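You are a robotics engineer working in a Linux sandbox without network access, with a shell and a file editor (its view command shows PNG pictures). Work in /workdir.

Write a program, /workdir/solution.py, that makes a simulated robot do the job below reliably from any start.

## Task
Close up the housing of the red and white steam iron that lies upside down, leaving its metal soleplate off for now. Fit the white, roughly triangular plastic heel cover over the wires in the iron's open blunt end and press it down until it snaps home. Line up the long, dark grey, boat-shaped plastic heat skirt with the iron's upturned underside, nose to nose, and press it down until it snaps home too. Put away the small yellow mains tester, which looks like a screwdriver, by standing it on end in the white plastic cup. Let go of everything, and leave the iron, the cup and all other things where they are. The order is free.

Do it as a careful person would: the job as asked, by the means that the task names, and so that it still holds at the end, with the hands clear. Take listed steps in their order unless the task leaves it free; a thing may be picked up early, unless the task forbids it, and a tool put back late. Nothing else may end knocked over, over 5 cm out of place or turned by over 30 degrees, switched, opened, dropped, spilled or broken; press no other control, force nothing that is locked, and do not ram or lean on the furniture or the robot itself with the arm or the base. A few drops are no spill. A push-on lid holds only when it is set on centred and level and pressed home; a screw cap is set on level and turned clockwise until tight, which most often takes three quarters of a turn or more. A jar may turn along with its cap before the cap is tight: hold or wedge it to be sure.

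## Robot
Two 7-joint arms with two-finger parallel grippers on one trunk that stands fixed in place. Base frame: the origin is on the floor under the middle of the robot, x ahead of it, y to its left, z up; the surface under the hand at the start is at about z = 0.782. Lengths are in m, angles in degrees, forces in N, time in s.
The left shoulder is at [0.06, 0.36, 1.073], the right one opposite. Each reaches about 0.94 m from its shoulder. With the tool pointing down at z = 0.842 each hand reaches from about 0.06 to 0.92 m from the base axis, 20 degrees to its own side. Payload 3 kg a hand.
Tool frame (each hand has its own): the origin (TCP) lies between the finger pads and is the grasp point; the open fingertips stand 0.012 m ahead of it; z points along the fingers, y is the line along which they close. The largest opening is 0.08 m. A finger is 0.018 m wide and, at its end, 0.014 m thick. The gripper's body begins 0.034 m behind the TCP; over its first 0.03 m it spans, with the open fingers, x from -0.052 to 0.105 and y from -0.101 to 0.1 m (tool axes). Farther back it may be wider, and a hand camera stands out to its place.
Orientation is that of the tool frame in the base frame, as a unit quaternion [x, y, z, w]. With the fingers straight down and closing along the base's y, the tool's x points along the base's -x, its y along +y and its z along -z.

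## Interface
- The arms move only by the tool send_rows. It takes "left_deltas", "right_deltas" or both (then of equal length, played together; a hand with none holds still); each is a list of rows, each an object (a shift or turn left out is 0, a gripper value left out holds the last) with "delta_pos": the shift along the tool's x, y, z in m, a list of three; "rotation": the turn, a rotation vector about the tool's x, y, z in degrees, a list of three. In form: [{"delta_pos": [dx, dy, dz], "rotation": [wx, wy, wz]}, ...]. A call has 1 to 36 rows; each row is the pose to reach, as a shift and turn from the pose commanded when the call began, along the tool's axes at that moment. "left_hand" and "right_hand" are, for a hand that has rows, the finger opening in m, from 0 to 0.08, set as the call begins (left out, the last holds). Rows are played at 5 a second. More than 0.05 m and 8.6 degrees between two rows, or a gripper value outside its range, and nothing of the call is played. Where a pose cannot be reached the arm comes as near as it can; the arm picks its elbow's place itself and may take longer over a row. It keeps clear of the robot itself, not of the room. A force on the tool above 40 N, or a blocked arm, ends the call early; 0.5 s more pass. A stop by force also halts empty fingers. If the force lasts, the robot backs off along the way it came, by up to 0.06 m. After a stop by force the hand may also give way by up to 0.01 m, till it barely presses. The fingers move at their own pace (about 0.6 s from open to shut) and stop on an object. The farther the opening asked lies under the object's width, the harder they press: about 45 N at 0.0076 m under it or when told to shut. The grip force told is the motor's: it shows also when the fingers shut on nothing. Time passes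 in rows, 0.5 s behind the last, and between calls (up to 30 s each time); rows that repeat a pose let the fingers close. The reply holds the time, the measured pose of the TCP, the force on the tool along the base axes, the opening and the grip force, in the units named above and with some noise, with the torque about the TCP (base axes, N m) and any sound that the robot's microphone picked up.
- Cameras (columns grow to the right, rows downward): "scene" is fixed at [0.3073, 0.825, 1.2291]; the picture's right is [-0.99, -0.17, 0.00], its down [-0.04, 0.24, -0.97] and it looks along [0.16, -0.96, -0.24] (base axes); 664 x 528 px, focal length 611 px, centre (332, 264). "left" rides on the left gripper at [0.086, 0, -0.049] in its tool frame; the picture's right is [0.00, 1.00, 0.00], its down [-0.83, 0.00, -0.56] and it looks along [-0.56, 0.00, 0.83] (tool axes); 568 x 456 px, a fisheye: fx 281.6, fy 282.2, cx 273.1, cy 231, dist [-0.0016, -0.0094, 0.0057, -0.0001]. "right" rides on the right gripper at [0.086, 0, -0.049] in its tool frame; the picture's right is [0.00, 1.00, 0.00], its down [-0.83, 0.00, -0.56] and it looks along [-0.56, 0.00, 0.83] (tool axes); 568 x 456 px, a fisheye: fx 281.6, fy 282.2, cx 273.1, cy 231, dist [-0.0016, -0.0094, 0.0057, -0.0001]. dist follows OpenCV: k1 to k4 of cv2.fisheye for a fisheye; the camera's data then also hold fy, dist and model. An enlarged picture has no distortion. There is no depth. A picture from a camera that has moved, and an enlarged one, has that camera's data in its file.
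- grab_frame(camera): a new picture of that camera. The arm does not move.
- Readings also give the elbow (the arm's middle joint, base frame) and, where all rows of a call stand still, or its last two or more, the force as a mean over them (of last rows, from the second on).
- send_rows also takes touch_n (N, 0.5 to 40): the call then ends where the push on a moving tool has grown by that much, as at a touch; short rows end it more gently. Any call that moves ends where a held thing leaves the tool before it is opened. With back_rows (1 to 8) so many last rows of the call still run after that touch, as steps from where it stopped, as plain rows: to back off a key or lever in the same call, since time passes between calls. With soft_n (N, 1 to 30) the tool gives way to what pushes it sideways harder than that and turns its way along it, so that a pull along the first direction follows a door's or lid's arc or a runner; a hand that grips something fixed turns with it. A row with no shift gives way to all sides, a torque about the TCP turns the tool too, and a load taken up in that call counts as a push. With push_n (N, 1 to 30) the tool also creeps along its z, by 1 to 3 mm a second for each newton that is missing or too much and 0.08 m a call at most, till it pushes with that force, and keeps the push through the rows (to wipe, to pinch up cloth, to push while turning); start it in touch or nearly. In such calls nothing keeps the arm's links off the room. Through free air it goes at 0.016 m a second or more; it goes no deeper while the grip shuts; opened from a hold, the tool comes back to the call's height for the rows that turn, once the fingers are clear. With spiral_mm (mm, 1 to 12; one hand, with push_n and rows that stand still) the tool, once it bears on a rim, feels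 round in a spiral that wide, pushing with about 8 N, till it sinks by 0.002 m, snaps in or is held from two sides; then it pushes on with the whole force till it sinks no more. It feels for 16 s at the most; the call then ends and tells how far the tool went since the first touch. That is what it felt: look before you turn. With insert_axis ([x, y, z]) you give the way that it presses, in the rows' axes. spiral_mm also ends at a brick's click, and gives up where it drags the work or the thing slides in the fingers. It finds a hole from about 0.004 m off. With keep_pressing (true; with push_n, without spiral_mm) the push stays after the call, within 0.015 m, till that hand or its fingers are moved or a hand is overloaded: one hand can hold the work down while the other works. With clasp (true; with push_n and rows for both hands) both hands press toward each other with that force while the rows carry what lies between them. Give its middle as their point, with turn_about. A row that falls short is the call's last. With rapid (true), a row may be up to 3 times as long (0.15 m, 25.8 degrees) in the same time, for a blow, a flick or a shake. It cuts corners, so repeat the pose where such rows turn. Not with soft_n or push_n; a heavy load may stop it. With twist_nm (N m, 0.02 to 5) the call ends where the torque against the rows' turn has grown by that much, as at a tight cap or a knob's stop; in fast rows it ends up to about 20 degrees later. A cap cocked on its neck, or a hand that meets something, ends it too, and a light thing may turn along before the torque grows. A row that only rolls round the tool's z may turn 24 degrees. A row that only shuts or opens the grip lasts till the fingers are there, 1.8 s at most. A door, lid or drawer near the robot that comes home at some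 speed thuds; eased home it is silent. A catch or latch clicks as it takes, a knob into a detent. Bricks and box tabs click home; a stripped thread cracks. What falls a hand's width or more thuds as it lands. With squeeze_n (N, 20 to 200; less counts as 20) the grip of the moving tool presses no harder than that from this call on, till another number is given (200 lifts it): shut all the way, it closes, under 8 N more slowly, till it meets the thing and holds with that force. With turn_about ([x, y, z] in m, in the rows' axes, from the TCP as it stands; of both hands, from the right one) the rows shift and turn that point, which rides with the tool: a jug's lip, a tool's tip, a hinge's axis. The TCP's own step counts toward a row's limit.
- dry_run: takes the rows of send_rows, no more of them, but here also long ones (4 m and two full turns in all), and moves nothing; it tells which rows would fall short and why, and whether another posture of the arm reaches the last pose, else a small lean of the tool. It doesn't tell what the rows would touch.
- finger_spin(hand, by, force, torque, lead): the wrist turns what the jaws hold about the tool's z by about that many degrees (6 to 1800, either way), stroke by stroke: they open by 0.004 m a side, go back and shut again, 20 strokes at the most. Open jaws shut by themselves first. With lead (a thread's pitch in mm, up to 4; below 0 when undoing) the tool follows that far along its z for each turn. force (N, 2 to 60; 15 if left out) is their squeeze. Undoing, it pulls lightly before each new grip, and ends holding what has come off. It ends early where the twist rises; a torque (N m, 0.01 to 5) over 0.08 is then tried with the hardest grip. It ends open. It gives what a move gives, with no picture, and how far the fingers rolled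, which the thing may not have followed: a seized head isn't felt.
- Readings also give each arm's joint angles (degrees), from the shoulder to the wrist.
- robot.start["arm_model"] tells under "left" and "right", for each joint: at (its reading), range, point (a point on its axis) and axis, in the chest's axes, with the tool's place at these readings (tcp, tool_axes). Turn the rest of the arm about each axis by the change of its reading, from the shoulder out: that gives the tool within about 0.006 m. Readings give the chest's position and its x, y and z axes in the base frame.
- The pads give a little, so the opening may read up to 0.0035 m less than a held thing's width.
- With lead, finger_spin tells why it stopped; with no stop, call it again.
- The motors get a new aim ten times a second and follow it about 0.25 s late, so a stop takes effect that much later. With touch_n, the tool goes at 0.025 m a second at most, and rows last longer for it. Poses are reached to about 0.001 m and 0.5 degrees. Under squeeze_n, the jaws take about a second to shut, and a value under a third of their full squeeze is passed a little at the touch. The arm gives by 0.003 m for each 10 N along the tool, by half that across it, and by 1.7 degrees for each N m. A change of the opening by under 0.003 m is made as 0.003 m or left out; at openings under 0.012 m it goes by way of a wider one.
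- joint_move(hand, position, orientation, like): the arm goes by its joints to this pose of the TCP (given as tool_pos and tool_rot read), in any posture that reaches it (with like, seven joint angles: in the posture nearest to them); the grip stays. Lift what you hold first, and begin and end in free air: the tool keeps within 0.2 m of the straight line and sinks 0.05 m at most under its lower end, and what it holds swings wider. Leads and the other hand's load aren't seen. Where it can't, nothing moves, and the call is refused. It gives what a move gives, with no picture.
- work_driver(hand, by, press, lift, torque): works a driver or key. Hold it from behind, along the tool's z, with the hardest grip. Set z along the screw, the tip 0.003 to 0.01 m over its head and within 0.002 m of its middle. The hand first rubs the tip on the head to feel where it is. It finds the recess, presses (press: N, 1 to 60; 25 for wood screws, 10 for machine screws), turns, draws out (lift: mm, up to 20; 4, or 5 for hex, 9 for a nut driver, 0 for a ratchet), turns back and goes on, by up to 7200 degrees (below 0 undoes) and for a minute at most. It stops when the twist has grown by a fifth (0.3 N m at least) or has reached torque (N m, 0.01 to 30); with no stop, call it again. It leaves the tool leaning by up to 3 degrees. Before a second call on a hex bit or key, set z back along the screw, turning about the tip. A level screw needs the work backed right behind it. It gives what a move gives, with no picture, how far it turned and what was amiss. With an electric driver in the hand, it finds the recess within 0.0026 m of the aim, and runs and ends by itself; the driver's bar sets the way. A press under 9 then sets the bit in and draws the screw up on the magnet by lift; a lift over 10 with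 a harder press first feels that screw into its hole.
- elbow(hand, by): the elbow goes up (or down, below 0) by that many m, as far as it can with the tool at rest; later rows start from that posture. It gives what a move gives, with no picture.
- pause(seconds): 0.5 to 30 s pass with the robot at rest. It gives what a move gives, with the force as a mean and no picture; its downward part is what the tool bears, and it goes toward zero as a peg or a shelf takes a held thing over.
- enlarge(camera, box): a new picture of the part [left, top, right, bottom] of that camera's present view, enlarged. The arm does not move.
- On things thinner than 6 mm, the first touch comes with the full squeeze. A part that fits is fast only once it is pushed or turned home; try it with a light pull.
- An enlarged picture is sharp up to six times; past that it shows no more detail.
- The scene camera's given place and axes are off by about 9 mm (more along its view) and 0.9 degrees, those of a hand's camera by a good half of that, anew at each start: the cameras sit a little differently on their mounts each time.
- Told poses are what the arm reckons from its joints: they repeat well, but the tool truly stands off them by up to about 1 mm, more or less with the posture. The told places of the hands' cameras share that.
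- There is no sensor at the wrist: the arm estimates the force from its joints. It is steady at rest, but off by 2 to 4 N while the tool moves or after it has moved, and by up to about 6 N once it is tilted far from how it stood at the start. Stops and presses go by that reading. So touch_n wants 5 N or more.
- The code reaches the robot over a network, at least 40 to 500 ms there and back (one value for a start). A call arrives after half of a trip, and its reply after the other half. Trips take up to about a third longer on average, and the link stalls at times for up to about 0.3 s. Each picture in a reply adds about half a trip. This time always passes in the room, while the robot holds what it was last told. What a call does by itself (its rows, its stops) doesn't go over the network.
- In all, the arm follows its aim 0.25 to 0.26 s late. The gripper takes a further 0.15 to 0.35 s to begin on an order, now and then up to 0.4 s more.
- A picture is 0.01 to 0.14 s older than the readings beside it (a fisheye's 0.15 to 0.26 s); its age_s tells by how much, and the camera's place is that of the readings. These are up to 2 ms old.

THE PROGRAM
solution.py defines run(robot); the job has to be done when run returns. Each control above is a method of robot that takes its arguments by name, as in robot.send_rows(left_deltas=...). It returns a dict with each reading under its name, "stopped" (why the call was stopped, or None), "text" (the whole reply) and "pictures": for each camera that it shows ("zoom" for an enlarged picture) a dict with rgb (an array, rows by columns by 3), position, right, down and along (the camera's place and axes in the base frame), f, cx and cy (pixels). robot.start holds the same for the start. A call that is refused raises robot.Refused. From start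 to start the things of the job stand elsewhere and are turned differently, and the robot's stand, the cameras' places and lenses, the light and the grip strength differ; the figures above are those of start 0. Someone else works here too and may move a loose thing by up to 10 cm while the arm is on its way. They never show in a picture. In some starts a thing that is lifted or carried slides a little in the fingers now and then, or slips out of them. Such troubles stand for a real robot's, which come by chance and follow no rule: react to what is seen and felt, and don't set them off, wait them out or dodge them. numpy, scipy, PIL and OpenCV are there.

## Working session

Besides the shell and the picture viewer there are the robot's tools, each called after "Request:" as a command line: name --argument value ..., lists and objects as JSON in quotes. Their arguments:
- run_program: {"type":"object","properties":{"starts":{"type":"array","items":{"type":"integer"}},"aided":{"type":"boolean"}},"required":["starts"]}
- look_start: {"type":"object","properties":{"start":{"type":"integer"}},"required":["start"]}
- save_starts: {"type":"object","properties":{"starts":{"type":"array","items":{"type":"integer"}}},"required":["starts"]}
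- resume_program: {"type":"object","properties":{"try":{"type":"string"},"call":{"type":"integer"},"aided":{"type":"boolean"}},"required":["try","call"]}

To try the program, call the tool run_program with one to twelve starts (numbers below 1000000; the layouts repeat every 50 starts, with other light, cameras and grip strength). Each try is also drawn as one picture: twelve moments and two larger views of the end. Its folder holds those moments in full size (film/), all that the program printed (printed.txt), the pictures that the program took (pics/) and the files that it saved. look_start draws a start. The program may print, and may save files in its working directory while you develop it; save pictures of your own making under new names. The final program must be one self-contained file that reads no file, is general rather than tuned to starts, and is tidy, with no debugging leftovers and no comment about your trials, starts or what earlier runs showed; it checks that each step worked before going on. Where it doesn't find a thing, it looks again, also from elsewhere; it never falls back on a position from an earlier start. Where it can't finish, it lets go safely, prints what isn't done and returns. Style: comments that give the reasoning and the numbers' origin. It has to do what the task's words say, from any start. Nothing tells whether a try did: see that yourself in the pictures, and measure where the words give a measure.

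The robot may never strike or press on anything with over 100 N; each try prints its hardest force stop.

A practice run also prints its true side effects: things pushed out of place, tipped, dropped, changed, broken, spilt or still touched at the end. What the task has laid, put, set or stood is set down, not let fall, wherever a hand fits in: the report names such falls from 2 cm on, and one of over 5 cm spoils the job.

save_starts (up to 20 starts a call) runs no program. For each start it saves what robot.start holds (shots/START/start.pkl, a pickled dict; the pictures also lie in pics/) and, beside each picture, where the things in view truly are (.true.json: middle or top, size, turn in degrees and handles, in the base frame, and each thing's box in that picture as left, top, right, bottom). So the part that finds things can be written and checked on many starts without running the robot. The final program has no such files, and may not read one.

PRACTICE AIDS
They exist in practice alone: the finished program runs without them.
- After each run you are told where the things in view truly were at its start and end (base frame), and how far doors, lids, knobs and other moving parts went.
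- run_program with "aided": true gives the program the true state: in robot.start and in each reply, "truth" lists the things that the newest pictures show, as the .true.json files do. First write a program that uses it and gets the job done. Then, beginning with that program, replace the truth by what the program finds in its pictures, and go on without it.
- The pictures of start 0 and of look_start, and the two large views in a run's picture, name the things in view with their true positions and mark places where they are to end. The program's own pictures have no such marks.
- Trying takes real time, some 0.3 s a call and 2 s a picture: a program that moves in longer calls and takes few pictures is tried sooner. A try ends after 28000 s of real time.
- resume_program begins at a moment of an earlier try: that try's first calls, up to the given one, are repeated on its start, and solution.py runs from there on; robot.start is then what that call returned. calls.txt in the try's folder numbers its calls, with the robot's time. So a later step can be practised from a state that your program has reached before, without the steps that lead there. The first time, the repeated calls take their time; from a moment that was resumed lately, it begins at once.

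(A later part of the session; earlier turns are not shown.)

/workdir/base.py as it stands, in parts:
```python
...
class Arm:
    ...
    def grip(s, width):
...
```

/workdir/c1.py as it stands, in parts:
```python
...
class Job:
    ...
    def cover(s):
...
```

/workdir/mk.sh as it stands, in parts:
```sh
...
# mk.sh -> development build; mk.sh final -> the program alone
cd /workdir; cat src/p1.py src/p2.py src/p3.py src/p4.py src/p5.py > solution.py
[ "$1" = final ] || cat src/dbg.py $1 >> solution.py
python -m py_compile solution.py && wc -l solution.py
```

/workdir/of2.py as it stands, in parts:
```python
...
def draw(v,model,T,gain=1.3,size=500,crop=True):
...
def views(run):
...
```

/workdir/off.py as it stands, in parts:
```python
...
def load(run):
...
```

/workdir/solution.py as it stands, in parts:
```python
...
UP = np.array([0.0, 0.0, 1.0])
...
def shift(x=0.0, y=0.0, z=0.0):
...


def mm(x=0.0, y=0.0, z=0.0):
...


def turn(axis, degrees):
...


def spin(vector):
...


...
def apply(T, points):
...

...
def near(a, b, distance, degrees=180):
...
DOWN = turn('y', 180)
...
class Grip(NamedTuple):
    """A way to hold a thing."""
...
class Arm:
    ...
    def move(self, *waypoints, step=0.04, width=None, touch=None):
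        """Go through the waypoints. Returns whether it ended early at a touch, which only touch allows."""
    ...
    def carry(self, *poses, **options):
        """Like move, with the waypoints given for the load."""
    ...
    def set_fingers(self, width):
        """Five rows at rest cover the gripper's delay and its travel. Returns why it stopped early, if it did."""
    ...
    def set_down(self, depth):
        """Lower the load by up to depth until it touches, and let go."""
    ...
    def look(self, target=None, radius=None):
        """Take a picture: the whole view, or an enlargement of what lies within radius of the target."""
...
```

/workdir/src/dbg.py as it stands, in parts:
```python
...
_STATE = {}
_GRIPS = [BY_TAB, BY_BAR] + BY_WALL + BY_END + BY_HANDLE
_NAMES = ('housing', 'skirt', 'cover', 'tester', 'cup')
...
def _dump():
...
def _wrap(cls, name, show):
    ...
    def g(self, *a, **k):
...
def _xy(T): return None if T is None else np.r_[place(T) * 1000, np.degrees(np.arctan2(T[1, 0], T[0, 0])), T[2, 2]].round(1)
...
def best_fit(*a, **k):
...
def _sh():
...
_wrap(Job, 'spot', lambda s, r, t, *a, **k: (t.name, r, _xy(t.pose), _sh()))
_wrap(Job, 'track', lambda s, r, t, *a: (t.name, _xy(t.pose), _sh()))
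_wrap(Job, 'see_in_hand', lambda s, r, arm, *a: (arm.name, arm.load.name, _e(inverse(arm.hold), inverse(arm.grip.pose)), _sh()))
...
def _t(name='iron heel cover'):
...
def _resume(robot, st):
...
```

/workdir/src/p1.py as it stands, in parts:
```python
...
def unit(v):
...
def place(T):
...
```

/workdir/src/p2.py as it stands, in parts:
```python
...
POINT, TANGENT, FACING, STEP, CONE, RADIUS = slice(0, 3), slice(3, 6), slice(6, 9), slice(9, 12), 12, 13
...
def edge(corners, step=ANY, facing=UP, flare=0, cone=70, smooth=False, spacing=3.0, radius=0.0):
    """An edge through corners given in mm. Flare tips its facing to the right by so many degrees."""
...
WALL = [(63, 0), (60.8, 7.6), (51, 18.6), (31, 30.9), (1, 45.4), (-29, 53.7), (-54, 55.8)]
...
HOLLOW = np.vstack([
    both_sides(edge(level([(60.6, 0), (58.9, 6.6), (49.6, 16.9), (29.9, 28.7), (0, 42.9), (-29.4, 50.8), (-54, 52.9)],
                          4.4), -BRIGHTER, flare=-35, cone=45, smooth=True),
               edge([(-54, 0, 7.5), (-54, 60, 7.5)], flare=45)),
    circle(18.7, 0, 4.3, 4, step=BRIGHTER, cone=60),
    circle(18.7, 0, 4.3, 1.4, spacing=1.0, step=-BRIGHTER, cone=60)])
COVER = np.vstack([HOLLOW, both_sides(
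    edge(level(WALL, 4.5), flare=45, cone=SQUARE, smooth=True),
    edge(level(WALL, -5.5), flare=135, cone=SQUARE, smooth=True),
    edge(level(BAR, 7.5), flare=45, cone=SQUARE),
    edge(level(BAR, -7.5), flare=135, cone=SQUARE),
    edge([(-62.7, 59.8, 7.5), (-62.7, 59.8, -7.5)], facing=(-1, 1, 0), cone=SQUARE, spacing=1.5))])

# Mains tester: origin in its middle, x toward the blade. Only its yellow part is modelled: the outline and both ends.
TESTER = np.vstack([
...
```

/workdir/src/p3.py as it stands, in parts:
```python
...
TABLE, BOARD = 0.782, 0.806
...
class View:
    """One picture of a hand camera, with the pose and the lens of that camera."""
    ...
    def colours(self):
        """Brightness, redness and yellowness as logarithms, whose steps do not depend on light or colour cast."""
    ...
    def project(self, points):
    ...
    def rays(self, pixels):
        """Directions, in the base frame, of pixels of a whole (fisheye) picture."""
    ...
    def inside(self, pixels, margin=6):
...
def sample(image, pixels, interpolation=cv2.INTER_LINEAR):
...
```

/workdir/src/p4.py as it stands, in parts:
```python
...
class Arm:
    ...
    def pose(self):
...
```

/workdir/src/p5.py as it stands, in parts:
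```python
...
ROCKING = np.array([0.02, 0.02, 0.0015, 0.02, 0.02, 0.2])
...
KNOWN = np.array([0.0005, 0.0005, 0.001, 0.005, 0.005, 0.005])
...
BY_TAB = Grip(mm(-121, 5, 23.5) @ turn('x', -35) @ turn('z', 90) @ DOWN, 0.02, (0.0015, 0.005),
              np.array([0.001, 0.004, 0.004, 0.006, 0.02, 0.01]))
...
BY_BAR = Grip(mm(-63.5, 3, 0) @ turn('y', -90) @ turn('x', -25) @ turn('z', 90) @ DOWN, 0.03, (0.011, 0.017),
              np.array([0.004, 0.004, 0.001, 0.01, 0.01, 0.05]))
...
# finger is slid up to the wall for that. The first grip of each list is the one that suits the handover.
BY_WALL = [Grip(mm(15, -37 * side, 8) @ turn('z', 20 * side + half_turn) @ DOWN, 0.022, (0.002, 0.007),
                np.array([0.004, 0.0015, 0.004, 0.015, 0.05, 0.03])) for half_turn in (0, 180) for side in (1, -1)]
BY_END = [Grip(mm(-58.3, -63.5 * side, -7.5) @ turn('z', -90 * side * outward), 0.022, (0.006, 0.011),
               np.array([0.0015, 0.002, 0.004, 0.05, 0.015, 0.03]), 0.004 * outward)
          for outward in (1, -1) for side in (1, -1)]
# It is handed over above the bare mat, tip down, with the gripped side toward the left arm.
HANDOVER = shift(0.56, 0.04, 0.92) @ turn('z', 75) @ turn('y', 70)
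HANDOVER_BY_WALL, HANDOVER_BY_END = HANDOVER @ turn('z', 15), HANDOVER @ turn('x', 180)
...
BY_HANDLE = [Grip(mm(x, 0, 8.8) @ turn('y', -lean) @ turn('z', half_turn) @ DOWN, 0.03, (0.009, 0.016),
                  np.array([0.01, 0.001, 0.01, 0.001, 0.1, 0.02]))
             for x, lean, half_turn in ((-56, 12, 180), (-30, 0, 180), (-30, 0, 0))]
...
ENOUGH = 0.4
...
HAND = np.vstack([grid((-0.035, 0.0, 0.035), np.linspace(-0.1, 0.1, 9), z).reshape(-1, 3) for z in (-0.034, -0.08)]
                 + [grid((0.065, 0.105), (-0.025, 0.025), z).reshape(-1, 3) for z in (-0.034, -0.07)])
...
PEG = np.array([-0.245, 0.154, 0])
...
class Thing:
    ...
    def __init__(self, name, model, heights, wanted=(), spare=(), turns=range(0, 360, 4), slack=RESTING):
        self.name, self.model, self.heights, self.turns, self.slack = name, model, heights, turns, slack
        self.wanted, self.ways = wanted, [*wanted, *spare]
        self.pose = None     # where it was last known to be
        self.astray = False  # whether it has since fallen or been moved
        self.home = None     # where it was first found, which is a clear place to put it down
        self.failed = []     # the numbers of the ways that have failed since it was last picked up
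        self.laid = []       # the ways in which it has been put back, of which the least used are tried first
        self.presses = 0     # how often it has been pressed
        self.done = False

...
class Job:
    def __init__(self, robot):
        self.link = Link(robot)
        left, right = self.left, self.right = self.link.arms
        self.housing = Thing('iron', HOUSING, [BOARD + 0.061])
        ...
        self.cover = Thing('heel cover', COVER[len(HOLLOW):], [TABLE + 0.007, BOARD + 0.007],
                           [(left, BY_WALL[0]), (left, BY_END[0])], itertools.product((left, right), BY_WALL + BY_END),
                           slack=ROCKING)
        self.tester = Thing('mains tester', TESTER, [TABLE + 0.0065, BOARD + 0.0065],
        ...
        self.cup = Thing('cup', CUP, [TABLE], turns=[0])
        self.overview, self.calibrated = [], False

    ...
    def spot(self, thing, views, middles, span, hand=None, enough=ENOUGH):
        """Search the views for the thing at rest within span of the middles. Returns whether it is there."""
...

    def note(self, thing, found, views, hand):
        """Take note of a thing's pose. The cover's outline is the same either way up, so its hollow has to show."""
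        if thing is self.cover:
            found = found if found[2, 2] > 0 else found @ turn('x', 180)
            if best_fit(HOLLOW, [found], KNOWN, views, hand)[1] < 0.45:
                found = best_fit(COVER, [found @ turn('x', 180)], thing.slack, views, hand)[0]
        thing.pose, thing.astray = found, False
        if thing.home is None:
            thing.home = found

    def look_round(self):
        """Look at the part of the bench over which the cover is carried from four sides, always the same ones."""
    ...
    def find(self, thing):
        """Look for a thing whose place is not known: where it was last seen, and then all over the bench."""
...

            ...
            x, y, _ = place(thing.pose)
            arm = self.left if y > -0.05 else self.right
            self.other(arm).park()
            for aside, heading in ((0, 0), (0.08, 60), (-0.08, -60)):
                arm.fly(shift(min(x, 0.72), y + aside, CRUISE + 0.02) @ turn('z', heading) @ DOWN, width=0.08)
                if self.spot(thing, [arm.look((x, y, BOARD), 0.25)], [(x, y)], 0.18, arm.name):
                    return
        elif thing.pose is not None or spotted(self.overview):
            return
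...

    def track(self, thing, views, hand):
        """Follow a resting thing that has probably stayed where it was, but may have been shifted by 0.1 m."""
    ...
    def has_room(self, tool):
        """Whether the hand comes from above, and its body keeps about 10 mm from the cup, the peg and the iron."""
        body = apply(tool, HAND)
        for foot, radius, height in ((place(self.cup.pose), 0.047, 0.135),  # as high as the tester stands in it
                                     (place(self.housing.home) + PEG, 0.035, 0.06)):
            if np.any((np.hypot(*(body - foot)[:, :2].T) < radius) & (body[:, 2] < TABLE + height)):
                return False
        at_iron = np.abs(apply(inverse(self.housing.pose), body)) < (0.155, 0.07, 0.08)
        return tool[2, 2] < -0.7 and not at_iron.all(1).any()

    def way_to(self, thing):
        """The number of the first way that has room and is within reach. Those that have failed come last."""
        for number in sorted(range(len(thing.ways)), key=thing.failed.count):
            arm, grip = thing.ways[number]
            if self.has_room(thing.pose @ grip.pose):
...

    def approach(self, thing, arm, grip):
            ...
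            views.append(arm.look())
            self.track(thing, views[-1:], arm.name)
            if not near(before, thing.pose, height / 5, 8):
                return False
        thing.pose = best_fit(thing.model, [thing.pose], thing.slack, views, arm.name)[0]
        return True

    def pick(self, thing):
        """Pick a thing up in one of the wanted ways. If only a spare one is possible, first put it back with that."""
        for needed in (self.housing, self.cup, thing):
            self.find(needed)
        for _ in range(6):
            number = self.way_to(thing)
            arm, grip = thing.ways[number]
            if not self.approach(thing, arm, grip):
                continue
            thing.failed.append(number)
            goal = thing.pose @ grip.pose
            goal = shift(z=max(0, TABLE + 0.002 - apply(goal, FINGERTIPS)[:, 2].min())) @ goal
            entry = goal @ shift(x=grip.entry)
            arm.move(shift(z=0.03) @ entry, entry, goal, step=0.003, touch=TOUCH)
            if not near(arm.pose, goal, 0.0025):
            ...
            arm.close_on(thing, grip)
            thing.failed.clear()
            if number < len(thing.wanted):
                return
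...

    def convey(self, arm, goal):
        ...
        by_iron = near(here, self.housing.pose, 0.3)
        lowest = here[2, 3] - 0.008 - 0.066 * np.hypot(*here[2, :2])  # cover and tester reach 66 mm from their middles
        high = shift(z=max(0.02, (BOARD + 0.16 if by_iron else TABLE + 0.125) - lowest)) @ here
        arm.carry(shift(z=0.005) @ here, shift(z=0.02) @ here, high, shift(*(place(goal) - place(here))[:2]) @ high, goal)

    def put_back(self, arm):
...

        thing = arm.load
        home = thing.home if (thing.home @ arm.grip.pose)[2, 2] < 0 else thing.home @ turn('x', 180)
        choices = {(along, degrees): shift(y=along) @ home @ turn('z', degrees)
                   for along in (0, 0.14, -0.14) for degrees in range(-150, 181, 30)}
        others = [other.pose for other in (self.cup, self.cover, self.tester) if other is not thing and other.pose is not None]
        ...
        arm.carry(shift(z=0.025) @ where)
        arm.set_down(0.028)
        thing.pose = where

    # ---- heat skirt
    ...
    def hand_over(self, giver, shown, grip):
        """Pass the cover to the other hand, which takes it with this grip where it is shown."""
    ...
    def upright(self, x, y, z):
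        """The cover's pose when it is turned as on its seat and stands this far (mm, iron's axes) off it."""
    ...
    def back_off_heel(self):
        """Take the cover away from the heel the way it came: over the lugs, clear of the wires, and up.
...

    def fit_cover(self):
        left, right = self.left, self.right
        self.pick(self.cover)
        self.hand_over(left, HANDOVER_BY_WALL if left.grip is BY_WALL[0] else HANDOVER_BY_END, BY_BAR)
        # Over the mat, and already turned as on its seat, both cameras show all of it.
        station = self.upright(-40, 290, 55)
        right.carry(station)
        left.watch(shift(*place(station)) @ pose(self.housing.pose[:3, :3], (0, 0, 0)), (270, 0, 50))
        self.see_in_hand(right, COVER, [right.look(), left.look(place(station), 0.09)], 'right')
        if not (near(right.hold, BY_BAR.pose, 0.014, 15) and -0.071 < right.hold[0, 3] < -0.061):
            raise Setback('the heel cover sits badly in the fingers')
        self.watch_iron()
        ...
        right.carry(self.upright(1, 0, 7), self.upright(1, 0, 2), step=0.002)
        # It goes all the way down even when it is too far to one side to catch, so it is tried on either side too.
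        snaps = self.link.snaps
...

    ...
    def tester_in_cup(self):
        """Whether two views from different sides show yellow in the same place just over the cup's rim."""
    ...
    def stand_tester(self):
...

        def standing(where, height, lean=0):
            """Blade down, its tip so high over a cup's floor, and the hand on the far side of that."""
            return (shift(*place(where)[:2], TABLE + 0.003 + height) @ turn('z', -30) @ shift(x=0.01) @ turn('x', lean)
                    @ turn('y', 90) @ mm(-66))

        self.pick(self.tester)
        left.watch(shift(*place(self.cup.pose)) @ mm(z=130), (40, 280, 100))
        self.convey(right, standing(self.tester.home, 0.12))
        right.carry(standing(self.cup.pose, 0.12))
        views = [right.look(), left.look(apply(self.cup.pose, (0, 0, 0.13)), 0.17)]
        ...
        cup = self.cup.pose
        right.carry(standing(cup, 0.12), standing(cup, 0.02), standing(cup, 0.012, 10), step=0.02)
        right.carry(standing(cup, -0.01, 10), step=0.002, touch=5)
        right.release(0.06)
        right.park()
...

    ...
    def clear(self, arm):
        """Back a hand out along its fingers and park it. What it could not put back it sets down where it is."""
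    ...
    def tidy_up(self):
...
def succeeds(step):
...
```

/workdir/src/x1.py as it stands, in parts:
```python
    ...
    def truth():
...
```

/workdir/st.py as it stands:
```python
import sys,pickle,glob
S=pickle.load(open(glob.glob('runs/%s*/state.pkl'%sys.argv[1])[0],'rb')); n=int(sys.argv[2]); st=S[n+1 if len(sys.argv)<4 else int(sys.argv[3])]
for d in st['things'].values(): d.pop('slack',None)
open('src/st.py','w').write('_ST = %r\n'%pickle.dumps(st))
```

Request:
resume_program --try "040_start13" --call 115

```text
start 13: the program ran to its end; ended at 292 s after 13 calls; force stops 0; side effects: none; picture: runs/062_start13/film.png
truly, at the start (base frame, m): steam iron housing middle [0.901, -0.066, 0.867], turned 66.0 degrees; yellow mains tester middle [0.486, -0.13, 0.788], turned -90.0 degrees; plastic cup middle [0.393, -0.035, 0.83], turned 156.0 degrees; iron soleplate middle [0.713, -0.135, 0.815], turned 147.0 degrees; iron heel cover middle [0.541, 0.099, 0.789], turned -56.0 degrees; bit case lid middle [0.779, 0.1, 0.819], turned to -0.0 degrees (shut 0.0, open 165.0); red steam seal middle [0.733, 0.062, 0.809], turned -90.0 degrees; screwdriver bit case middle [0.776, 0.108, 0.81], turned -63.0 degrees; black rag middle [0.676, -0.425, 0.799], its own corners [[0.662, -0.26, 0.785], [0.586, -0.575, 0.785], [0.706, -0.574, 0.785], [0.779, -0.282, 0.809]], 56% lying open; large fibre router front antenna middle [0.814, 0.371, 0.838], turned to 4.4 degrees (shut 4.0, open 95.0); iron heat skirt middle [0.882, -0.034, 0.941], turned 57.0 degrees; large fibre router middle [0.885, 0.296, 0.831], turned -40.0 degrees; long red screwdriver middle [0.783, -0.239, 0.816], turned -87.0 degrees; pliers handle middle [0.822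, -0.364, 0.812], turned to 0.0 degrees (shut 0.0, open 32.0); steel spring clip middle [0.793, -0.41, 0.808], turned -148.0 degrees
truly, at the end (base frame, m): steam iron housing middle [0.901, -0.066, 0.867], turned 66.0 degrees; yellow mains tester middle [0.388, -0.032, 0.843], turned 82.0 degrees; plastic cup middle [0.393, -0.035, 0.83], turned 156.0 degrees; iron heat skirt middle [0.903, -0.046, 0.941], turned 66.0 degrees; iron heel cover middle [0.802, -0.191, 0.86], turned 70.0 degrees; small screw middle [0.744, 0.046, 0.809], turned 120.0 degrees; red steam seal middle [0.733, 0.062, 0.809], turned -90.0 degrees; iron soleplate middle [0.713, -0.135, 0.815], turned 147.0 degrees; bit case lid middle [0.779, 0.1, 0.819], turned to -0.0 degrees (shut 0.0, open 165.0); size nine star driver bit middle [0.802, 0.069, 0.813], turned -63.0 degrees; size eight star driver bit middle [0.797, 0.079, 0.813], turned -63.0 degrees; size seven star driver bit middle [0.792, 0.089, 0.813], turned -63.0 degrees; size six star driver bit middle [0.787, 0.099, 0.813], turned -63.0 degrees; screwdriver bit case middle [0.776, 0.108, 0.81], turned -63.0 degrees; brass terminal screw middle [0.789, -0.16, 0.823], turned to 360.0 degrees (shut 0.0, open 1080.0); size five star driver bit middle [0.782, 0.109, 0.813], turned -63.0 degrees
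truly, parts that move: bit case lid turns from 0 (shut) to 165 (open) degrees: -0 at the start, -0 to -0 on the way, -0 at the end; large fibre router front antenna turns from 4 (shut) to 95 (open) degrees: 4.4 at the start, 4.4 to 4.4 on the way, 4.4 at the end; pliers handle turns from 0 (shut) to 32 (open) degrees: 0 at the start, 0 to 0 on the way, 0 at the end; skirt's neutral contact slides from 0 (shut) to 2 (open) mm: -0 at the start, -0 to -0 on the way, -0 at the end; skirt's live contact slides from 0 (shut) to 2 (open) mm: -0 at the start, -0 to -0 on the way, -0 at the end; steel terminal screw turns from 0 (shut) to 1080 (open) degrees: 0 at the start, 0 to 0 on the way, 0 at the end; brass terminal screw turns from 0 (shut) to 1080 (open) degrees: 360 at the start, 360 to 360 on the way, 360 at the end; fan motor shaft turns from 0 (shut) to 360 (open) degrees: -0 at the start, -0 to -0 on the way, -0 at the end
```

Request:
resume_program --try "040_start13" --call 118

```text
start 13: the program ran to its end; ended at 297 s after 13 calls; force stops 0; side effects: none; picture: runs/063_start13/film.png
truly, at the start (base frame, m): steam iron housing middle [0.901, -0.066, 0.867], turned 66.0 degrees; yellow mains tester middle [0.486, -0.13, 0.788], turned -90.0 degrees; plastic cup middle [0.393, -0.035, 0.83], turned 156.0 degrees; iron soleplate middle [0.713, -0.135, 0.815], turned 147.0 degrees; iron heel cover middle [0.541, 0.099, 0.789], turned -56.0 degrees; bit case lid middle [0.779, 0.1, 0.819], turned to -0.0 degrees (shut 0.0, open 165.0); red steam seal middle [0.733, 0.062, 0.809], turned -90.0 degrees; screwdriver bit case middle [0.776, 0.108, 0.81], turned -63.0 degrees; black rag middle [0.676, -0.425, 0.799], its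 own corners [[0.662, -0.26, 0.785], [0.586, -0.575, 0.785], [0.706, -0.574, 0.785], [0.779, -0.282, 0.809]], 56% lying open; large fibre router front antenna middle [0.814, 0.371, 0.838], turned to 4.4 degrees (shut 4.0, open 95.0); iron heat skirt middle [0.882, -0.034, 0.941], turned 57.0 degrees; large fibre router middle [0.885, 0.296, 0.831], turned -40.0 degrees; long red screwdriver middle [0.783, -0.239, 0.816], turned -87.0 degrees; pliers handle middle [0.822, -0.364, 0.812], turned to 0.0 degrees (shut 0.0, open 32.0); steel spring clip middle [0.793, -0.41, 0.808], turned -148.0 degrees
truly, at the end (base frame, m): steam iron housing middle [0.901, -0.065, 0.867], turned 65.0 degrees; yellow mains tester middle [0.388, -0.032, 0.843], turned 82.0 degrees; plastic cup middle [0.393, -0.035, 0.83], turned 156.0 degrees; iron heat skirt middle [0.903, -0.045, 0.941], turned 65.0 degrees; small screw middle [0.744, 0.046, 0.809], turned 120.0 degrees; red steam seal middle [0.733, 0.062, 0.809], turned -90.0 degrees; iron soleplate middle [0.713, -0.135, 0.815], turned 147.0 degrees; iron heel cover middle [0.833, -0.196, 0.87], turned 65.0 degrees; bit case lid middle [0.779, 0.1, 0.819], turned to -0.0 degrees (shut 0.0, open 165.0); black cord clamp middle [0.8, 0.033, 0.808], turned -49.0 degrees; size ten star driver bit middle [0.807, 0.059, 0.813], turned -63.0 degrees; size eight star driver bit middle [0.797, 0.079, 0.813], turned -63.0 degrees; size seven star driver bit middle [0.792, 0.089, 0.813], turned -63.0 degrees; size six star driver bit middle [0.787, 0.099, 0.813], turned -63.0 degrees; screwdriver bit case middle [0.776, 0.108, 0.81], turned -63.0 degrees; brass terminal screw middle [0.789, -0.16, 0.823], turned to 360.0 degrees (shut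 0.0, open 1080.0)
truly, parts that move: bit case lid turns from 0 (shut) to 165 (open) degrees: -0 at the start, -0 to -0 on the way, -0 at the end; large fibre router front antenna turns from 4 (shut) to 95 (open) degrees: 4.4 at the start, 4.4 to 4.4 on the way, 4.4 at the end; pliers handle turns from 0 (shut) to 32 (open) degrees: 0 at the start, 0 to 0 on the way, 0 at the end; skirt's neutral contact slides from 0 (shut) to 2 (open) mm: -0 at the start, -0 to -0 on the way, -0 at the end; skirt's live contact slides from 0 (shut) to 2 (open) mm: -0 at the start, -0 to -0 on the way, -0 at the end; brass terminal screw turns from 0 (shut) to 1080 (open) degrees: 360 at the start, 360 to 360 on the way, 360 at the end; steel terminal screw turns from 0 (shut) to 1080 (open) degrees: 0 at the start, 0 to 0 on the way, 0 at the end; fan motor shaft turns from 0 (shut) to 360 (open) degrees: -0 at the start, -0 to -0 on the way, -0 at the end
```

```bash
cd /workdir && cat > /tmp/t3.py <<'E'
exec(open('of2.py').read())
import sys
B=views('059')[-4:]
FREE = np.array([0.02, 0.02, 0.02, 0.1, 0.1, 0.2])
OUT=COVER[len(HOLLOW):]
def newly_pale(before, after):
    change = after.colours - before.colours
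    change -= np.median(change, axis=(0, 1))
    changed = cv2.blur(np.maximum(change[..., 0], 2 * np.hypot(change[..., 1], change[..., 2])), (3, 3)) > 0.07
    bright, red, yellow = after.colours.transpose(2, 0, 1)
    pale = (bright > np.percentile(bright, 97) - 1.0) & (np.hypot(red, yellow) < 0.2)
    return cv2.morphologyEx(np.float32(changed & pale), cv2.MORPH_OPEN, np.ones((3, 3)))
def fit_silhouettes(masks, views):
    rng = np.random.default_rng(0)
    plate = np.array([(x, y, 0) for x in np.linspace(-58, 56, 7) for y in np.linspace(-1, 1, 5) * (np.interp(-x, [-c[0] for c in WALL], [c[1] for c in WALL]) - 3)]) / 1000
    weight = np.abs(plate[:, 1]).reshape(-1, 5).max(1).repeat(5); weight /= weight.sum()
    masks = [cv2.GaussianBlur(m, (0, 0), 1.5) - 0.35 for m in masks]
    def votes(points):
        return [sample(m, px := v.project(points)) * v.inside(px) for m, v in zip(masks, views)]
    def score(turns, middles):
        points = np.einsum('nij,pj->npi', turns, plate) + middles[:, None]
        facing = [np.abs(np.sum(turns[..., 2] * unit(v.eye - middles), 1)) + 0.15 for v in views]
        return sum(vote @ weight * area for vote, area in zip(votes(points), facing)) - (points[..., 2].min(1) < TABLE - 0.005)
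    middles = rng.uniform((0.3, -0.55, TABLE), (1.05, 0.35, TABLE + 0.15), (20000, 1, 3))
    middles = middles[np.argsort(-sum(votes(middles + rng.normal(0, 0.01, (8, 3)))).sum(1))[:200], 0]
    turns = Rotation.random(200, rng).as_matrix()
    for spread in np.geomspace(1, 0.02, 30):
        jitter = rng.normal(0, spread, (25, 200, 6)); jitter[0] = 0
        new_turns = Rotation.from_rotvec(jitter[..., :3].reshape(-1, 3)).as_matrix() @ np.tile(turns, (25, 1, 1))
        new_middles = (middles + 0.02 * jitter[..., 3:]).reshape(-1, 3)
        scores = score(new_turns, new_middles)
        best = scores.reshape(25, 200).argmax(0) * 200 + np.arange(200)
        turns, middles, scores = new_turns[best], new_middles[best], scores[best]
    return [(pose(turns[k], middles[k]), scores[k]) for k in np.argsort(-scores)]
rows=[]
for r,r0 in zip(sys.argv[1::2],sys.argv[2::2]):
    V=views(r)[-4:]; t=np.array(views(r0)[-1].truth['iron heel cover']['centre']); t0=time.time()
    M=[newly_pale(b,a) for b,a in zip(B,V)]
    G=fit_silhouettes(M,V); print(r,'time',time.time()-t0, np.round([g[1] for g in G[::20]],2))
    best=None
    for T,s in G[:40:8]:
        U,sh=best_fit(OUT,[T],FREE,V); U,sh=best_fit(OUT,[U],FREE,V)
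        print('  %.2f'%s,((place(T)-t)*1000).round(0),'->',((place(U)-t)*1000).round(0),U[2,:3].round(2),'%.2f'%sh)
        if best is None or sh>best[1]: best=U,sh
    rows.append(np.hstack([cv2.resize(np.where(m[...,None]>0.5,(255,0,255),a.rgb).astype(np.uint8),(300,240),interpolation=cv2.INTER_AREA) for m,a in zip(M,V)]+[cv2.copyMakeBorder(im,0,240-im.shape[0],0,180-im.shape[1],0) for im in [draw(v,OUT,best[0],size=180) for v in V]]))
cv2.imwrite('/tmp/m.png',np.vstack(rows)[...,::-1])
E
python /tmp/t3.py 060 047 061 048 062 049 063 052
```

```text
060 time 1.7434964179992676 [1.59 1.58 1.56 1.56 1.53 1.52 1.5  1.49 1.47 1.44]
  1.59 [ 6. -2. -4.] -> [ 1. -2. -3.] [0.05 0.22 0.97] 0.49
  1.59 [26. -2. -0.] -> [25. -2.  1.] [0.13 0.13 0.98] 0.30
  1.58 [26. -2.  1.] -> [25. -2.  3.] [ 0.23 -0.14 -0.96] 0.31
  1.58 [ 10.  -3. -12.] -> [ 10.  -3. -10.] [0.06 0.47 0.88] 0.33
  1.57 [30. -1. -5.] -> [29.  0. -6.] [ 0.1  -0.11 -0.99] 0.31
061 time 1.6680757999420166 [2.22 2.21 2.2  2.1  2.09 2.09 2.07 2.07 2.05 2.03]
  2.22 [-1. -1. -5.] -> [-1.  0. -7.] [-0.01  0.12  0.99] 0.58
  2.21 [-1. -1. -5.] -> [-1. -0. -2.] [ 0.01 -0.05 -1.  ] 0.69
  2.21 [-1. -2. -5.] -> [-1.  0. -7.] [-0.01  0.12  0.99] 0.58
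  2.21 [ 1. -1. -4.] -> [-1. -0. -3.] [ 0.09 -0.14 -0.99] 0.51
  2.21 [-1. -1. -6.] -> [-1.  0. -7.] [-0.01  0.12  0.99] 0.58
062 time 1.664276123046875 [1.38 1.38 1.31 1.29 1.28 1.28 1.26 1.23 1.21 1.13]
  1.38 [-2. -2.  5.] -> [-1. -1.  2.] [-0.56  0.78  0.27] 0.61
  1.38 [-2. -2.  6.] -> [-1. -0.  1.] [-0.56 -0.78 -0.27] 0.61
  1.38 [-2. -1.  5.] -> [-1. -1.  2.] [-0.56  0.78  0.27] 0.61
  1.38 [-2. -1.  4.] -> [-1. -1.  2.] [-0.56  0.78  0.27] 0.61
  1.37 [-2. -3.  6.] -> [-1. -1.  2.] [-0.56  0.78  0.27] 0.61
063 time 1.6940648555755615 [1.05 1.04 1.03 1.01 0.98 0.89 0.85 0.82 0.74 0.36]
  1.05 [-10.   2.  32.] -> [-10.   2.  31.] [ 0.46 -0.88  0.11] 0.25
  1.04 [-1. -3. 11.] -> [-1. -2.  3.] [-1. -0.  0.] 0.54
  1.04 [-4. -3.  9.] -> [-1. -2.  3.] [-1. -0.  0.] 0.54
  1.03 [14. -9. 31.] -> [14. -7. 27.] [ 0.31 -0.95 -0.06] 0.31
  1.03 [12. -9. 32.] -> [12. -7. 27.] [0.31 0.95 0.07] 0.29
```

View /tmp/m.png

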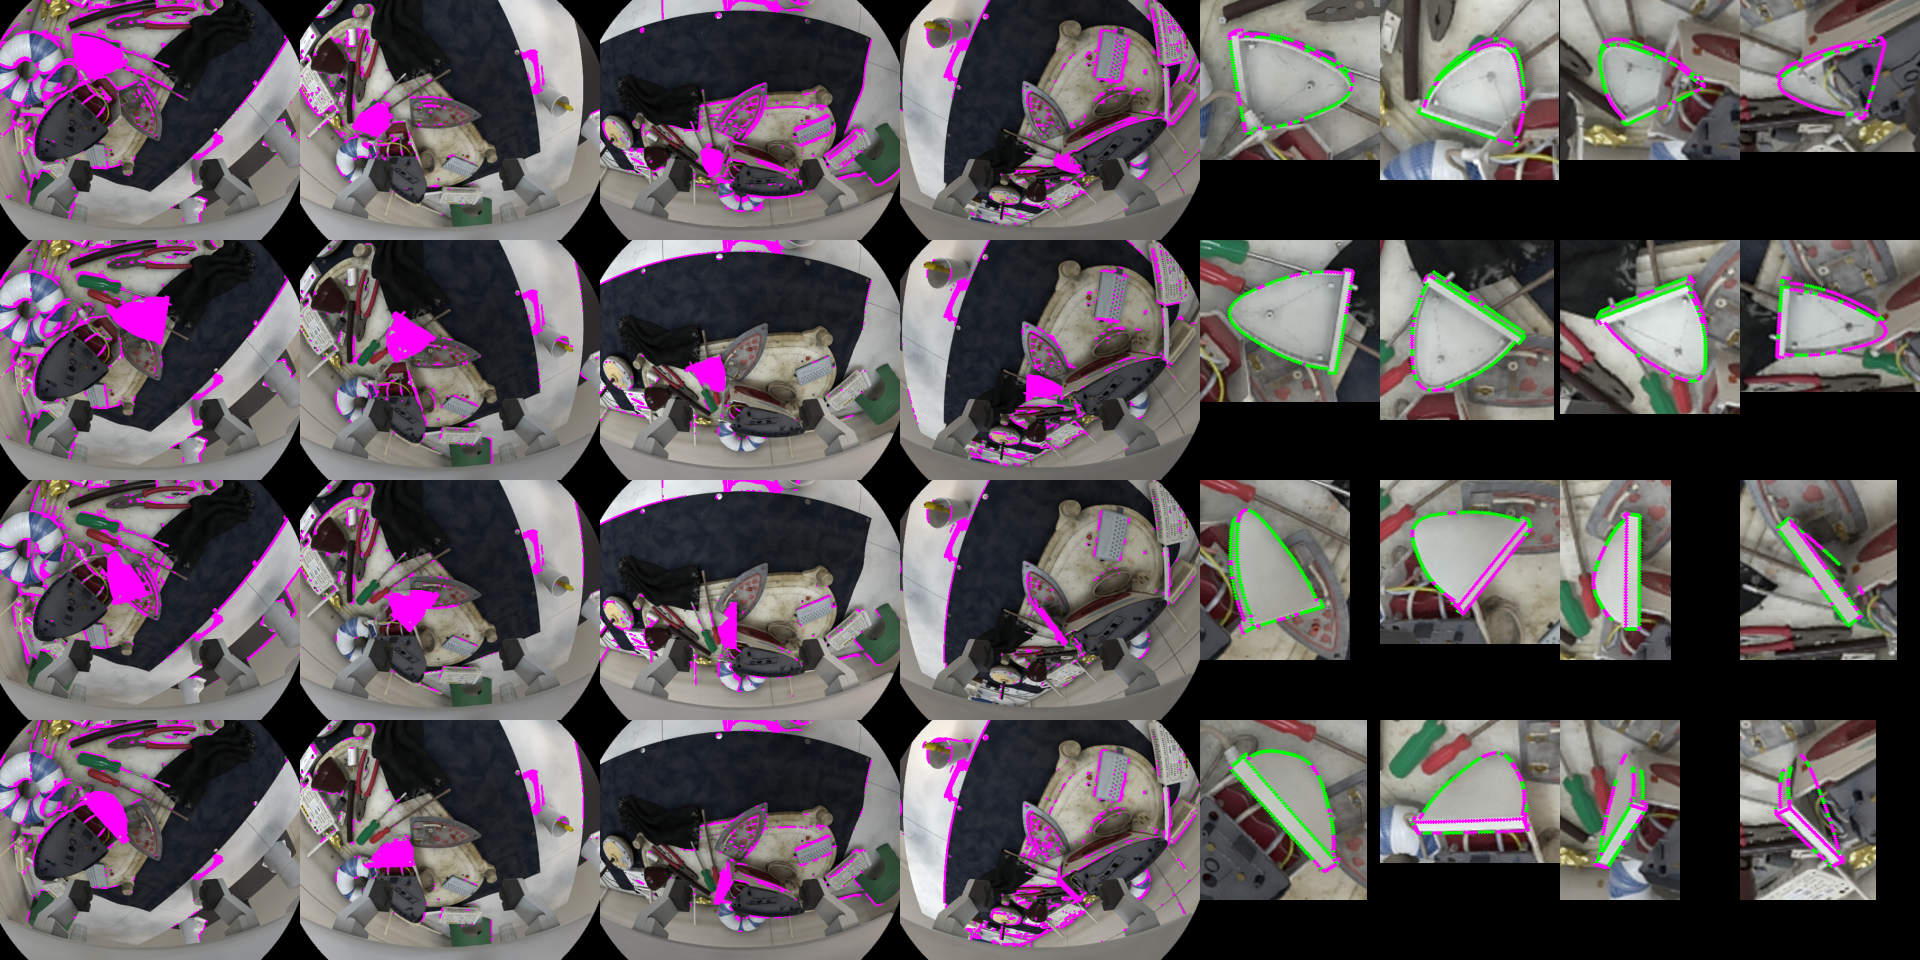

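```bash
cd /workdir && cp -r src /tmp/src_053 && python - <<'E'
def sub(f, old, new):
    s=open(f).read(); assert s.count(old)==1, (f, old, s.count(old)); open(f,'w').write(s.replace(old,new))
sub('src/p2.py', '''# Mains tester: origin''', '''# Points strewn evenly over its face.
FACE = np.array([(x, y, 0) for x in range(-57, 60, 19) for y in range(-51, 52, 17)
                 if abs(y) < np.interp(x, *np.transpose(WALL[::-1]))]) / 1000

# Mains tester: origin''')
s=open('src/p3.py').read().rstrip('\n')+'''


def newly_pale(before, after):
    """Mark what has turned white or pale grey between two whole pictures from nearly the same pose."""
    pixels = np.dstack(np.meshgrid(*map(np.arange, after.rgb.shape[1::-1])))
    change = after.colours - sample(before.colours, before.project(after.eye + 0.4 * after.rays(pixels)))
    change -= np.median(change, axis=(0, 1))  # the exposure
    # The limits are about three times the grain, white in a deep shadow, and the cream of the board.
    changed = cv2.blur(np.maximum(change[..., 0], 2 * np.hypot(change[..., 1], change[..., 2])), (3, 3)) > 0.07
    bright, red, yellow = after.colours.transpose(2, 0, 1)
    pale = (bright > np.percentile(bright, 97) - 1) & (np.hypot(red, yellow) < 0.2)
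    return cv2.GaussianBlur(cv2.morphologyEx(np.float32(changed & pale), cv2.MORPH_OPEN, np.ones((3, 3))), (0, 0), 1.5)


def fill_masks(face, masks, views, climbers=200, steps=25):
    """Poses, best first, in which a flat thing fills the most of the masks and the least of what is not marked.

    Each is climbed to by ever smaller random steps, from a place that most of the views mark.
    """
    def votes(points):
        return [(sample(mask, pixels := view.project(points)) - 0.35) * view.inside(pixels)
                for mask, view in zip(masks, views)]

    rng = np.random.default_rng(0)
    middles = rng.uniform((0.3, -0.55, TABLE), (1.05, 0.35, TABLE + 0.15), (20000, 3))
    middles = middles[np.argsort(-sum(votes(middles[:, None] + rng.normal(0, 0.01, (8, 3)))).sum(1))[:climbers]]
    turns = Rotation.random(climbers, rng).as_matrix()
    for spread in np.geomspace(1, 0.02, 30):
        step = rng.normal(0, spread, (steps * climbers, 6))
        step[:climbers] = 0
        turns = Rotation.from_rotvec(step[:, :3]).as_matrix() @ np.tile(turns, (steps, 1, 1))
        middles = np.tile(middles, (steps, 1)) + 0.02 * step[:, 3:]
        # A view counts by how large the thing shows in it; edge on, it still shows its thickness.
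        score = sum(vote.mean(1) * (np.abs(np.sum(turns[..., 2] * unit(view.eye - middles), 1)) + 0.15)
                    for vote, view in zip(votes(face @ turns.transpose(0, 2, 1) + middles[:, None]), views))
        best = score.reshape(steps, climbers).argmax(0) * climbers + np.arange(climbers)
        turns, middles, score = turns[best], middles[best], score[best]
    return [pose(turns[k], middles[k]) for k in np.argsort(-score)]


'''
open('src/p3.py','w').write(s)
f='src/p5.py'
sub(f,'''BY_WALL = [Grip(mm(15, -37 * side, 8) @ turn('z', 20 * side + half_turn) @ DOWN, 0.022, (0.002, 0.007),
                np.array([0.004, 0.0015, 0.004, 0.015, 0.05, 0.03])) for half_turn in (0, 180) for side in (1, -1)]
''','''BY_WALL = [Grip(mm(x, y, 8 + abs(lean) / 10) @ turn('z', heading + half_turn) @ DOWN @ turn('y', lean), 0.018 + wall,
                (wall - 0.002, wall + 0.003), np.array([0.004, 0.0015, 0.004, 0.015, 0.05, 0.03]))
           for lean in (0, 30, -30) for half_turn in (0, 180)
           for x, y, heading, wall in ((15, -37, 20, 0.004), (15, 37, -20, 0.004), (-58.3, 0, 90, 0.008))]
''')
sub(f,'''# It is handed over above''','''# After a fall it may stand on edge. Then it is taken by the faces of the corner that is on top.
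BY_CORNER = [Grip(mm(x, y, 0) @ turn('z', inward + lean) @ turn('y', 90) @ turn('z', roll), 0.036, (0.007, 0.017), FREE)
             for lean in (0, 40, -40) for roll in (90, -90) for x, y, inward in ((56, 0, 180), (-58, 53, -50), (-58, -53, 50))]
# It is handed over above''')
sub(f,'''        self.name, self.model, self.heights, self.turns, self.slack = name, model, heights, turns, slack
''','''        self.name, self.model, self.heights, self.turns, self.slack = name, model, heights, turns, slack
''')
sub(f,'''        self.home = None ''','''        self.tumbled = []    # the views that show it, if it has come to rest in some other way than flat
        self.home = None ''')
sub(f,'''[(left, BY_WALL[0]), (left, BY_END[0])], itertools.product((left, right), BY_WALL + BY_END),
                           slack=ROCKING)''','''[(left, BY_WALL[0]), (left, BY_END[0]), (right, BY_BAR)],
                           itertools.product((left, right), BY_WALL + BY_END + BY_CORNER), slack=ROCKING)''')
sub(f,"self.overview, self.calibrated = [], False","self.overview, self.before_cover, self.calibrated = [], [], False")
sub(f,'''    def note(self, thing, found, views, hand):''','''    def spot_tumbled(self, cover):
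        """Search for the cover in any attitude, where the bench has turned pale since before it was picked up."""
        views = self.look_round()
        guesses = fill_masks(FACE, list(map(newly_pale, self.before_cover, views)), views)
        found, _ = best_fit(cover.model, guesses[:60], FREE, views)
        found, share = best_fit(cover.model, [found], FREE, views)
        if share > ENOUGH:
            self.note(cover, found, views, None, tumbled=abs(found[2, 2]) < 0.99 or found[2, 3] > TABLE + 0.012)
        return share > ENOUGH

    def note(self, thing, found, views, hand, tumbled=False):''')
sub(f,'''            found = found if found[2, 2] > 0 else found @ turn('x', 180)
            if best_fit(HOLLOW, [found], KNOWN, views, hand)[1] < 0.45:
                found = best_fit(COVER, [found @ turn('x', 180)], thing.slack, views, hand)[0]
        thing.pose, thing.astray = found, False
''','''            facing = sum(unit(view.eye - place(found)) @ found[:3, 2] for view in views)
            found = found if facing > 0 else found @ turn('x', 180)
            if best_fit(HOLLOW, [found], KNOWN, views, hand)[1] < 0.45:
                found = best_fit(COVER, [found @ turn('x', 180)], FREE if tumbled else thing.slack, views, hand)[0]
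        thing.pose, thing.astray, thing.tumbled = found, False, views if tumbled else []
''')
sub(f,'''                if self.spot(thing, [arm.look((x, y, BOARD), 0.25)], [(x, y)], 0.18, arm.name):
                    return
''','''                if self.spot(thing, [arm.look((x, y, BOARD), 0.25)], [(x, y)], 0.18, arm.name, enough):
                    return
            if thing is self.cover and self.spot_tumbled(thing):
                return
''')
sub(f,'''            arm = self.left if y > -0.05 else self.right
''','''            arm = self.left if y > -0.05 else self.right
            enough = 0.6 if thing is self.cover else ENOUGH  # in a single view, a tilted cover can pass for a flat one
''')
sub(f,'''        """Whether the hand comes from above, and its body keeps about 10 mm from the cup, the peg and the iron."""
        body = apply(tool, HAND)
        for foot, radius, height in ((place(self.cup.pose), 0.047, 0.135),  # as high as the tester stands in it
                                     (place(self.housing.home) + PEG, 0.035, 0.06)):
''','''        """Whether the hand comes from above, and its body keeps about 10 mm from everything that is known."""
        body, iron = apply(tool, HAND), place(self.housing.home)
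        # The cup, as high as the tester stands in it; the peg; the board with its tools; the table.
        for foot, radius, height in ((place(self.cup.pose), 0.047, 0.135), (iron + PEG, 0.035, 0.06),
                                     (iron, 0.26, 0.05), (iron, np.inf, 0.01)):
''')
sub(f,"return tool[2, 2] < -0.7 and","return tool[2, 2] < -0.64 and")
sub(f,'''        """The number of the first way that has room and is within reach. Those that have failed come last."""
        for number in sorted(range(len(thing.ways)), key=thing.failed.count):
''','''        """The number of a way that has room and is within reach: a wanted one, or else the most upright one."""
        def rank(number):
            lean = round((thing.pose @ thing.ways[number][1].pose)[2, 2], 1)
            return thing.failed.count(number), number >= len(thing.wanted), lean

        for number in sorted(range(len(thing.ways)), key=rank):
''')
sub(f,'''            self.track(thing, views[-1:], arm.name)
            if not near(before, thing.pose, height / 5, 8):
                return False
        thing.pose = best_fit(thing.model, [thing.pose], thing.slack, views, arm.name)[0]
        return True
''','''            if not thing.tumbled:
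                self.track(thing, views[-1:], arm.name)
            if not near(before, thing.pose, height / 5, 8):
                return False
        slack = FREE if thing.tumbled else thing.slack
        thing.pose = best_fit(thing.model, [thing.pose], slack, views + thing.tumbled, arm.name)[0]
        return True
''')
sub(f,'''        for needed in (self.housing, self.cup, thing):
            self.find(needed)
        for _ in range(6):
            number''','''        for _ in range(6):
            for needed in (self.housing, self.cup, thing):
                self.find(needed)
            number''')
sub(f,'''            thing.failed.append(number)
''','''            thing.failed.append(number)
            thing.astray = bool(thing.tumbled)  # it lies loosely, so the least touch may shift it
''')
sub(f,"arm.move(shift(z=0.03) @ entry, entry,","arm.move(entry @ shift(z=-0.03), entry,")
sub(f,'''            thing.failed.clear()
''','''            thing.failed, thing.astray, thing.tumbled = [], False, []
''')
sub(f,'''        lowest = here[2, 3] - 0.008 - 0.066 * np.hypot(*here[2, :2])  # cover and tester reach 66 mm from their middles
        high = shift(z=max(0.02, (BOARD + 0.16 if by_iron else TABLE + 0.125) - lowest)) @ here
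        arm.carry(shift(z=0.005) @ here, shift(z=0.02) @ here, high, shift(*(place(goal) - place(here))[:2]) @ high, goal)
''','''        # By the iron it is first drawn aside, since a corner may lie under the wires.
        free = shift(*by_iron * 0.03 * unit((place(here) - place(self.housing.pose))[:2]), 0.02) @ here
        lowest = free[2, 3] - 0.008 - 0.07 * np.hypot(*free[2, :2])  # cover and tester reach 70 mm from their middles
        high = shift(z=max(0, (BOARD + 0.16 if by_iron else TABLE + 0.125) - lowest)) @ free
        arm.carry(shift(z=0.005) @ here, free, high, shift(*(place(goal) - place(high))[:2]) @ high, goal)
''')
sub(f,'''        home = thing.home if (thing.home @ arm.grip.pose)[2, 2] < 0 else thing.home @ turn('x', 180)
        choices = {(along, degrees): shift(y=along) @ home @ turn('z', degrees)
''','''        flat = thing.home if (thing.home @ arm.grip.pose)[2, 2] < 0.1 else thing.home @ turn('x', 180)
        # A grip by its faces cannot lay it flat. It is then leant over by 40 degrees, and settles when it is let go.
        pointing = flat[:3, :3] @ arm.grip.pose[:3, 2]
        leant = pointing[2] > -0.5
        attitude = spin(leant * np.radians(50) * np.cross(UP, pointing)) @ shift(*-place(flat)) @ flat
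        height = TABLE - apply(attitude, thing.model[:, POINT])[:, 2].min() if leant else flat[2, 3]
        choices = {(along, degrees): shift(flat[0, 3], flat[1, 3] + along, height) @ turn('z', degrees) @ attitude
''')
sub(f,'''        arm.set_down(0.028)
        thing.pose = where
''','''        arm.set_down(0.028)
        thing.pose, thing.astray = where, leant
''')
a='''    def fit_cover(self):
        left, right = self.left, self.right
        self.pick(self.cover)
        self.hand_over(left, HANDOVER_BY_WALL if left.grip is BY_WALL[0] else HANDOVER_BY_END, BY_BAR)
'''
sub(f,a,'''    def offer_cover(self):
        """Bring the cover, which the right hand holds by its bar, to 2 mm over its seat."""
        left, right = self.left, self.right
''')
sub(f,'''        # It goes all the way down even''','''
    def fit_cover(self):
        left, right = self.left, self.right
        self.before_cover = self.before_cover or self.look_round()
        self.pick(self.cover)
        if left.load:
            self.hand_over(left, HANDOVER_BY_WALL if left.grip is BY_WALL[0] else HANDOVER_BY_END, BY_BAR)
        if not near(right.load_pose, self.upright(0, 0, 2), 0.006, 5):  # unless it has fallen into its seat
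            self.back_off_heel()
            self.offer_cover()
        # It goes all the way down even''')
sub(f,'''            """Blade down, its tip so high over a cup's floor, and the hand on the far side of that."""
            return (shift(*place(where)[:2], TABLE + 0.003 + height) @ turn('z', -30) @ shift(x=0.01) @ turn('x', lean)
                    @ turn('y', 90) @ mm(-66))

''','''            """Blade down, its tip so high over a cup's floor, and the hand on the far side of that."""
            return (shift(*place(where)[:2], TABLE + 0.003 + height) @ turn('z', -30) @ turn('x', lean)
                    @ turn('y', 90 + lean / 3) @ mm(-66))

        if self.tester.astray and self.tester_in_cup():
            self.tester.done = True
            return
''')
sub(f,'''        right.carry(standing(cup, 0.12), standing(cup, 0.02), standing(cup, 0.012, 10), step=0.02)
        right.carry(standing(cup, -0.01, 10), step=0.002, touch=5)
''','''        # With its tip in the middle and its handle all but on the rim, it stays as upright as it can when let go.
        right.carry(standing(cup, 0.12), standing(cup, 0.03), standing(cup, 0.012, 14), step=0.02)
        right.carry(standing(cup, -0.01, 14), step=0.002, touch=5)
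''')
sub('src/dbg.py',"_GRIPS = [BY_TAB, BY_BAR] + BY_WALL + BY_END + BY_HANDLE","_GRIPS = [BY_TAB, BY_BAR] + BY_WALL + BY_END + BY_HANDLE + BY_CORNER")
sub('src/dbg.py',"_wrap(Job, 'track',","_wrap(Job, 'spot_tumbled', lambda s, r, t: (r, _xy(t.pose), t.pose[2, :3], bool(t.tumbled), _sh(), _t() if 'iron heel cover' in _TRUTH else ''))\n_wrap(Job, 'way_to', lambda s, r, t: (t.ways[r][0].name, [i for i, g in enumerate(_GRIPS) if g is t.ways[r][1]], (t.pose @ t.ways[r][1].pose)[2, 2].round(2)))\n_wrap(Job, 'track',")
E
cat > src/x4.py <<'E'
def run(robot):
  try:
    j = _resume(robot, _ST); left, right = j.left, j.right
    for d in pickle.load(open('/workdir/runs/059_start13/views.pkl', 'rb'))[-4:]:
        v = View.__new__(View); v.__dict__.update(d); j.before_cover.append(v)
    j.housing.home = j.housing.pose
    j.cover.pose, j.cover.astray, right.load = right.load_pose, True, None
    right.set_fingers(0.03); right.move(*[right.pose] * 5)
    for _ in range(6):
        j.tidy_up()
        if j.cover.done: break
        succeeds(j.fit_cover)
    j.tidy_up(); print('done', j.cover.done)
  finally: _dump()
E
./mk.sh "src/st.py src/x4.py"; python - <<'E'
exec(open('/workdir/solution.py').read().split('# ---- development only')[0])
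print(len(FACE)); print(np.cross(UP,(1,0,0)), (spin(np.radians(50)*np.cross(UP,(1,0,0)))[:3,:3]@(1,0,0)).round(2))
print([g.pose[:3,1].round(1).tolist() for g in BY_CORNER[:4]], [g.pose[:3,2].round(1).tolist() for g in BY_CORNER[:3]])
E
```

```text
1422 solution.py
33
[0. 1. 0.] [ 0.64  0.   -0.77]
[[0.0, -0.0, 1.0], [0.0, 0.0, 1.0], [-0.0, -0.0, 1.0], [-0.0, -0.0, -1.0]] [[-1.0, 0.0, 0.0], [0.6, -0.8, 0.0], [0.6, 0.8, 0.0]]
```

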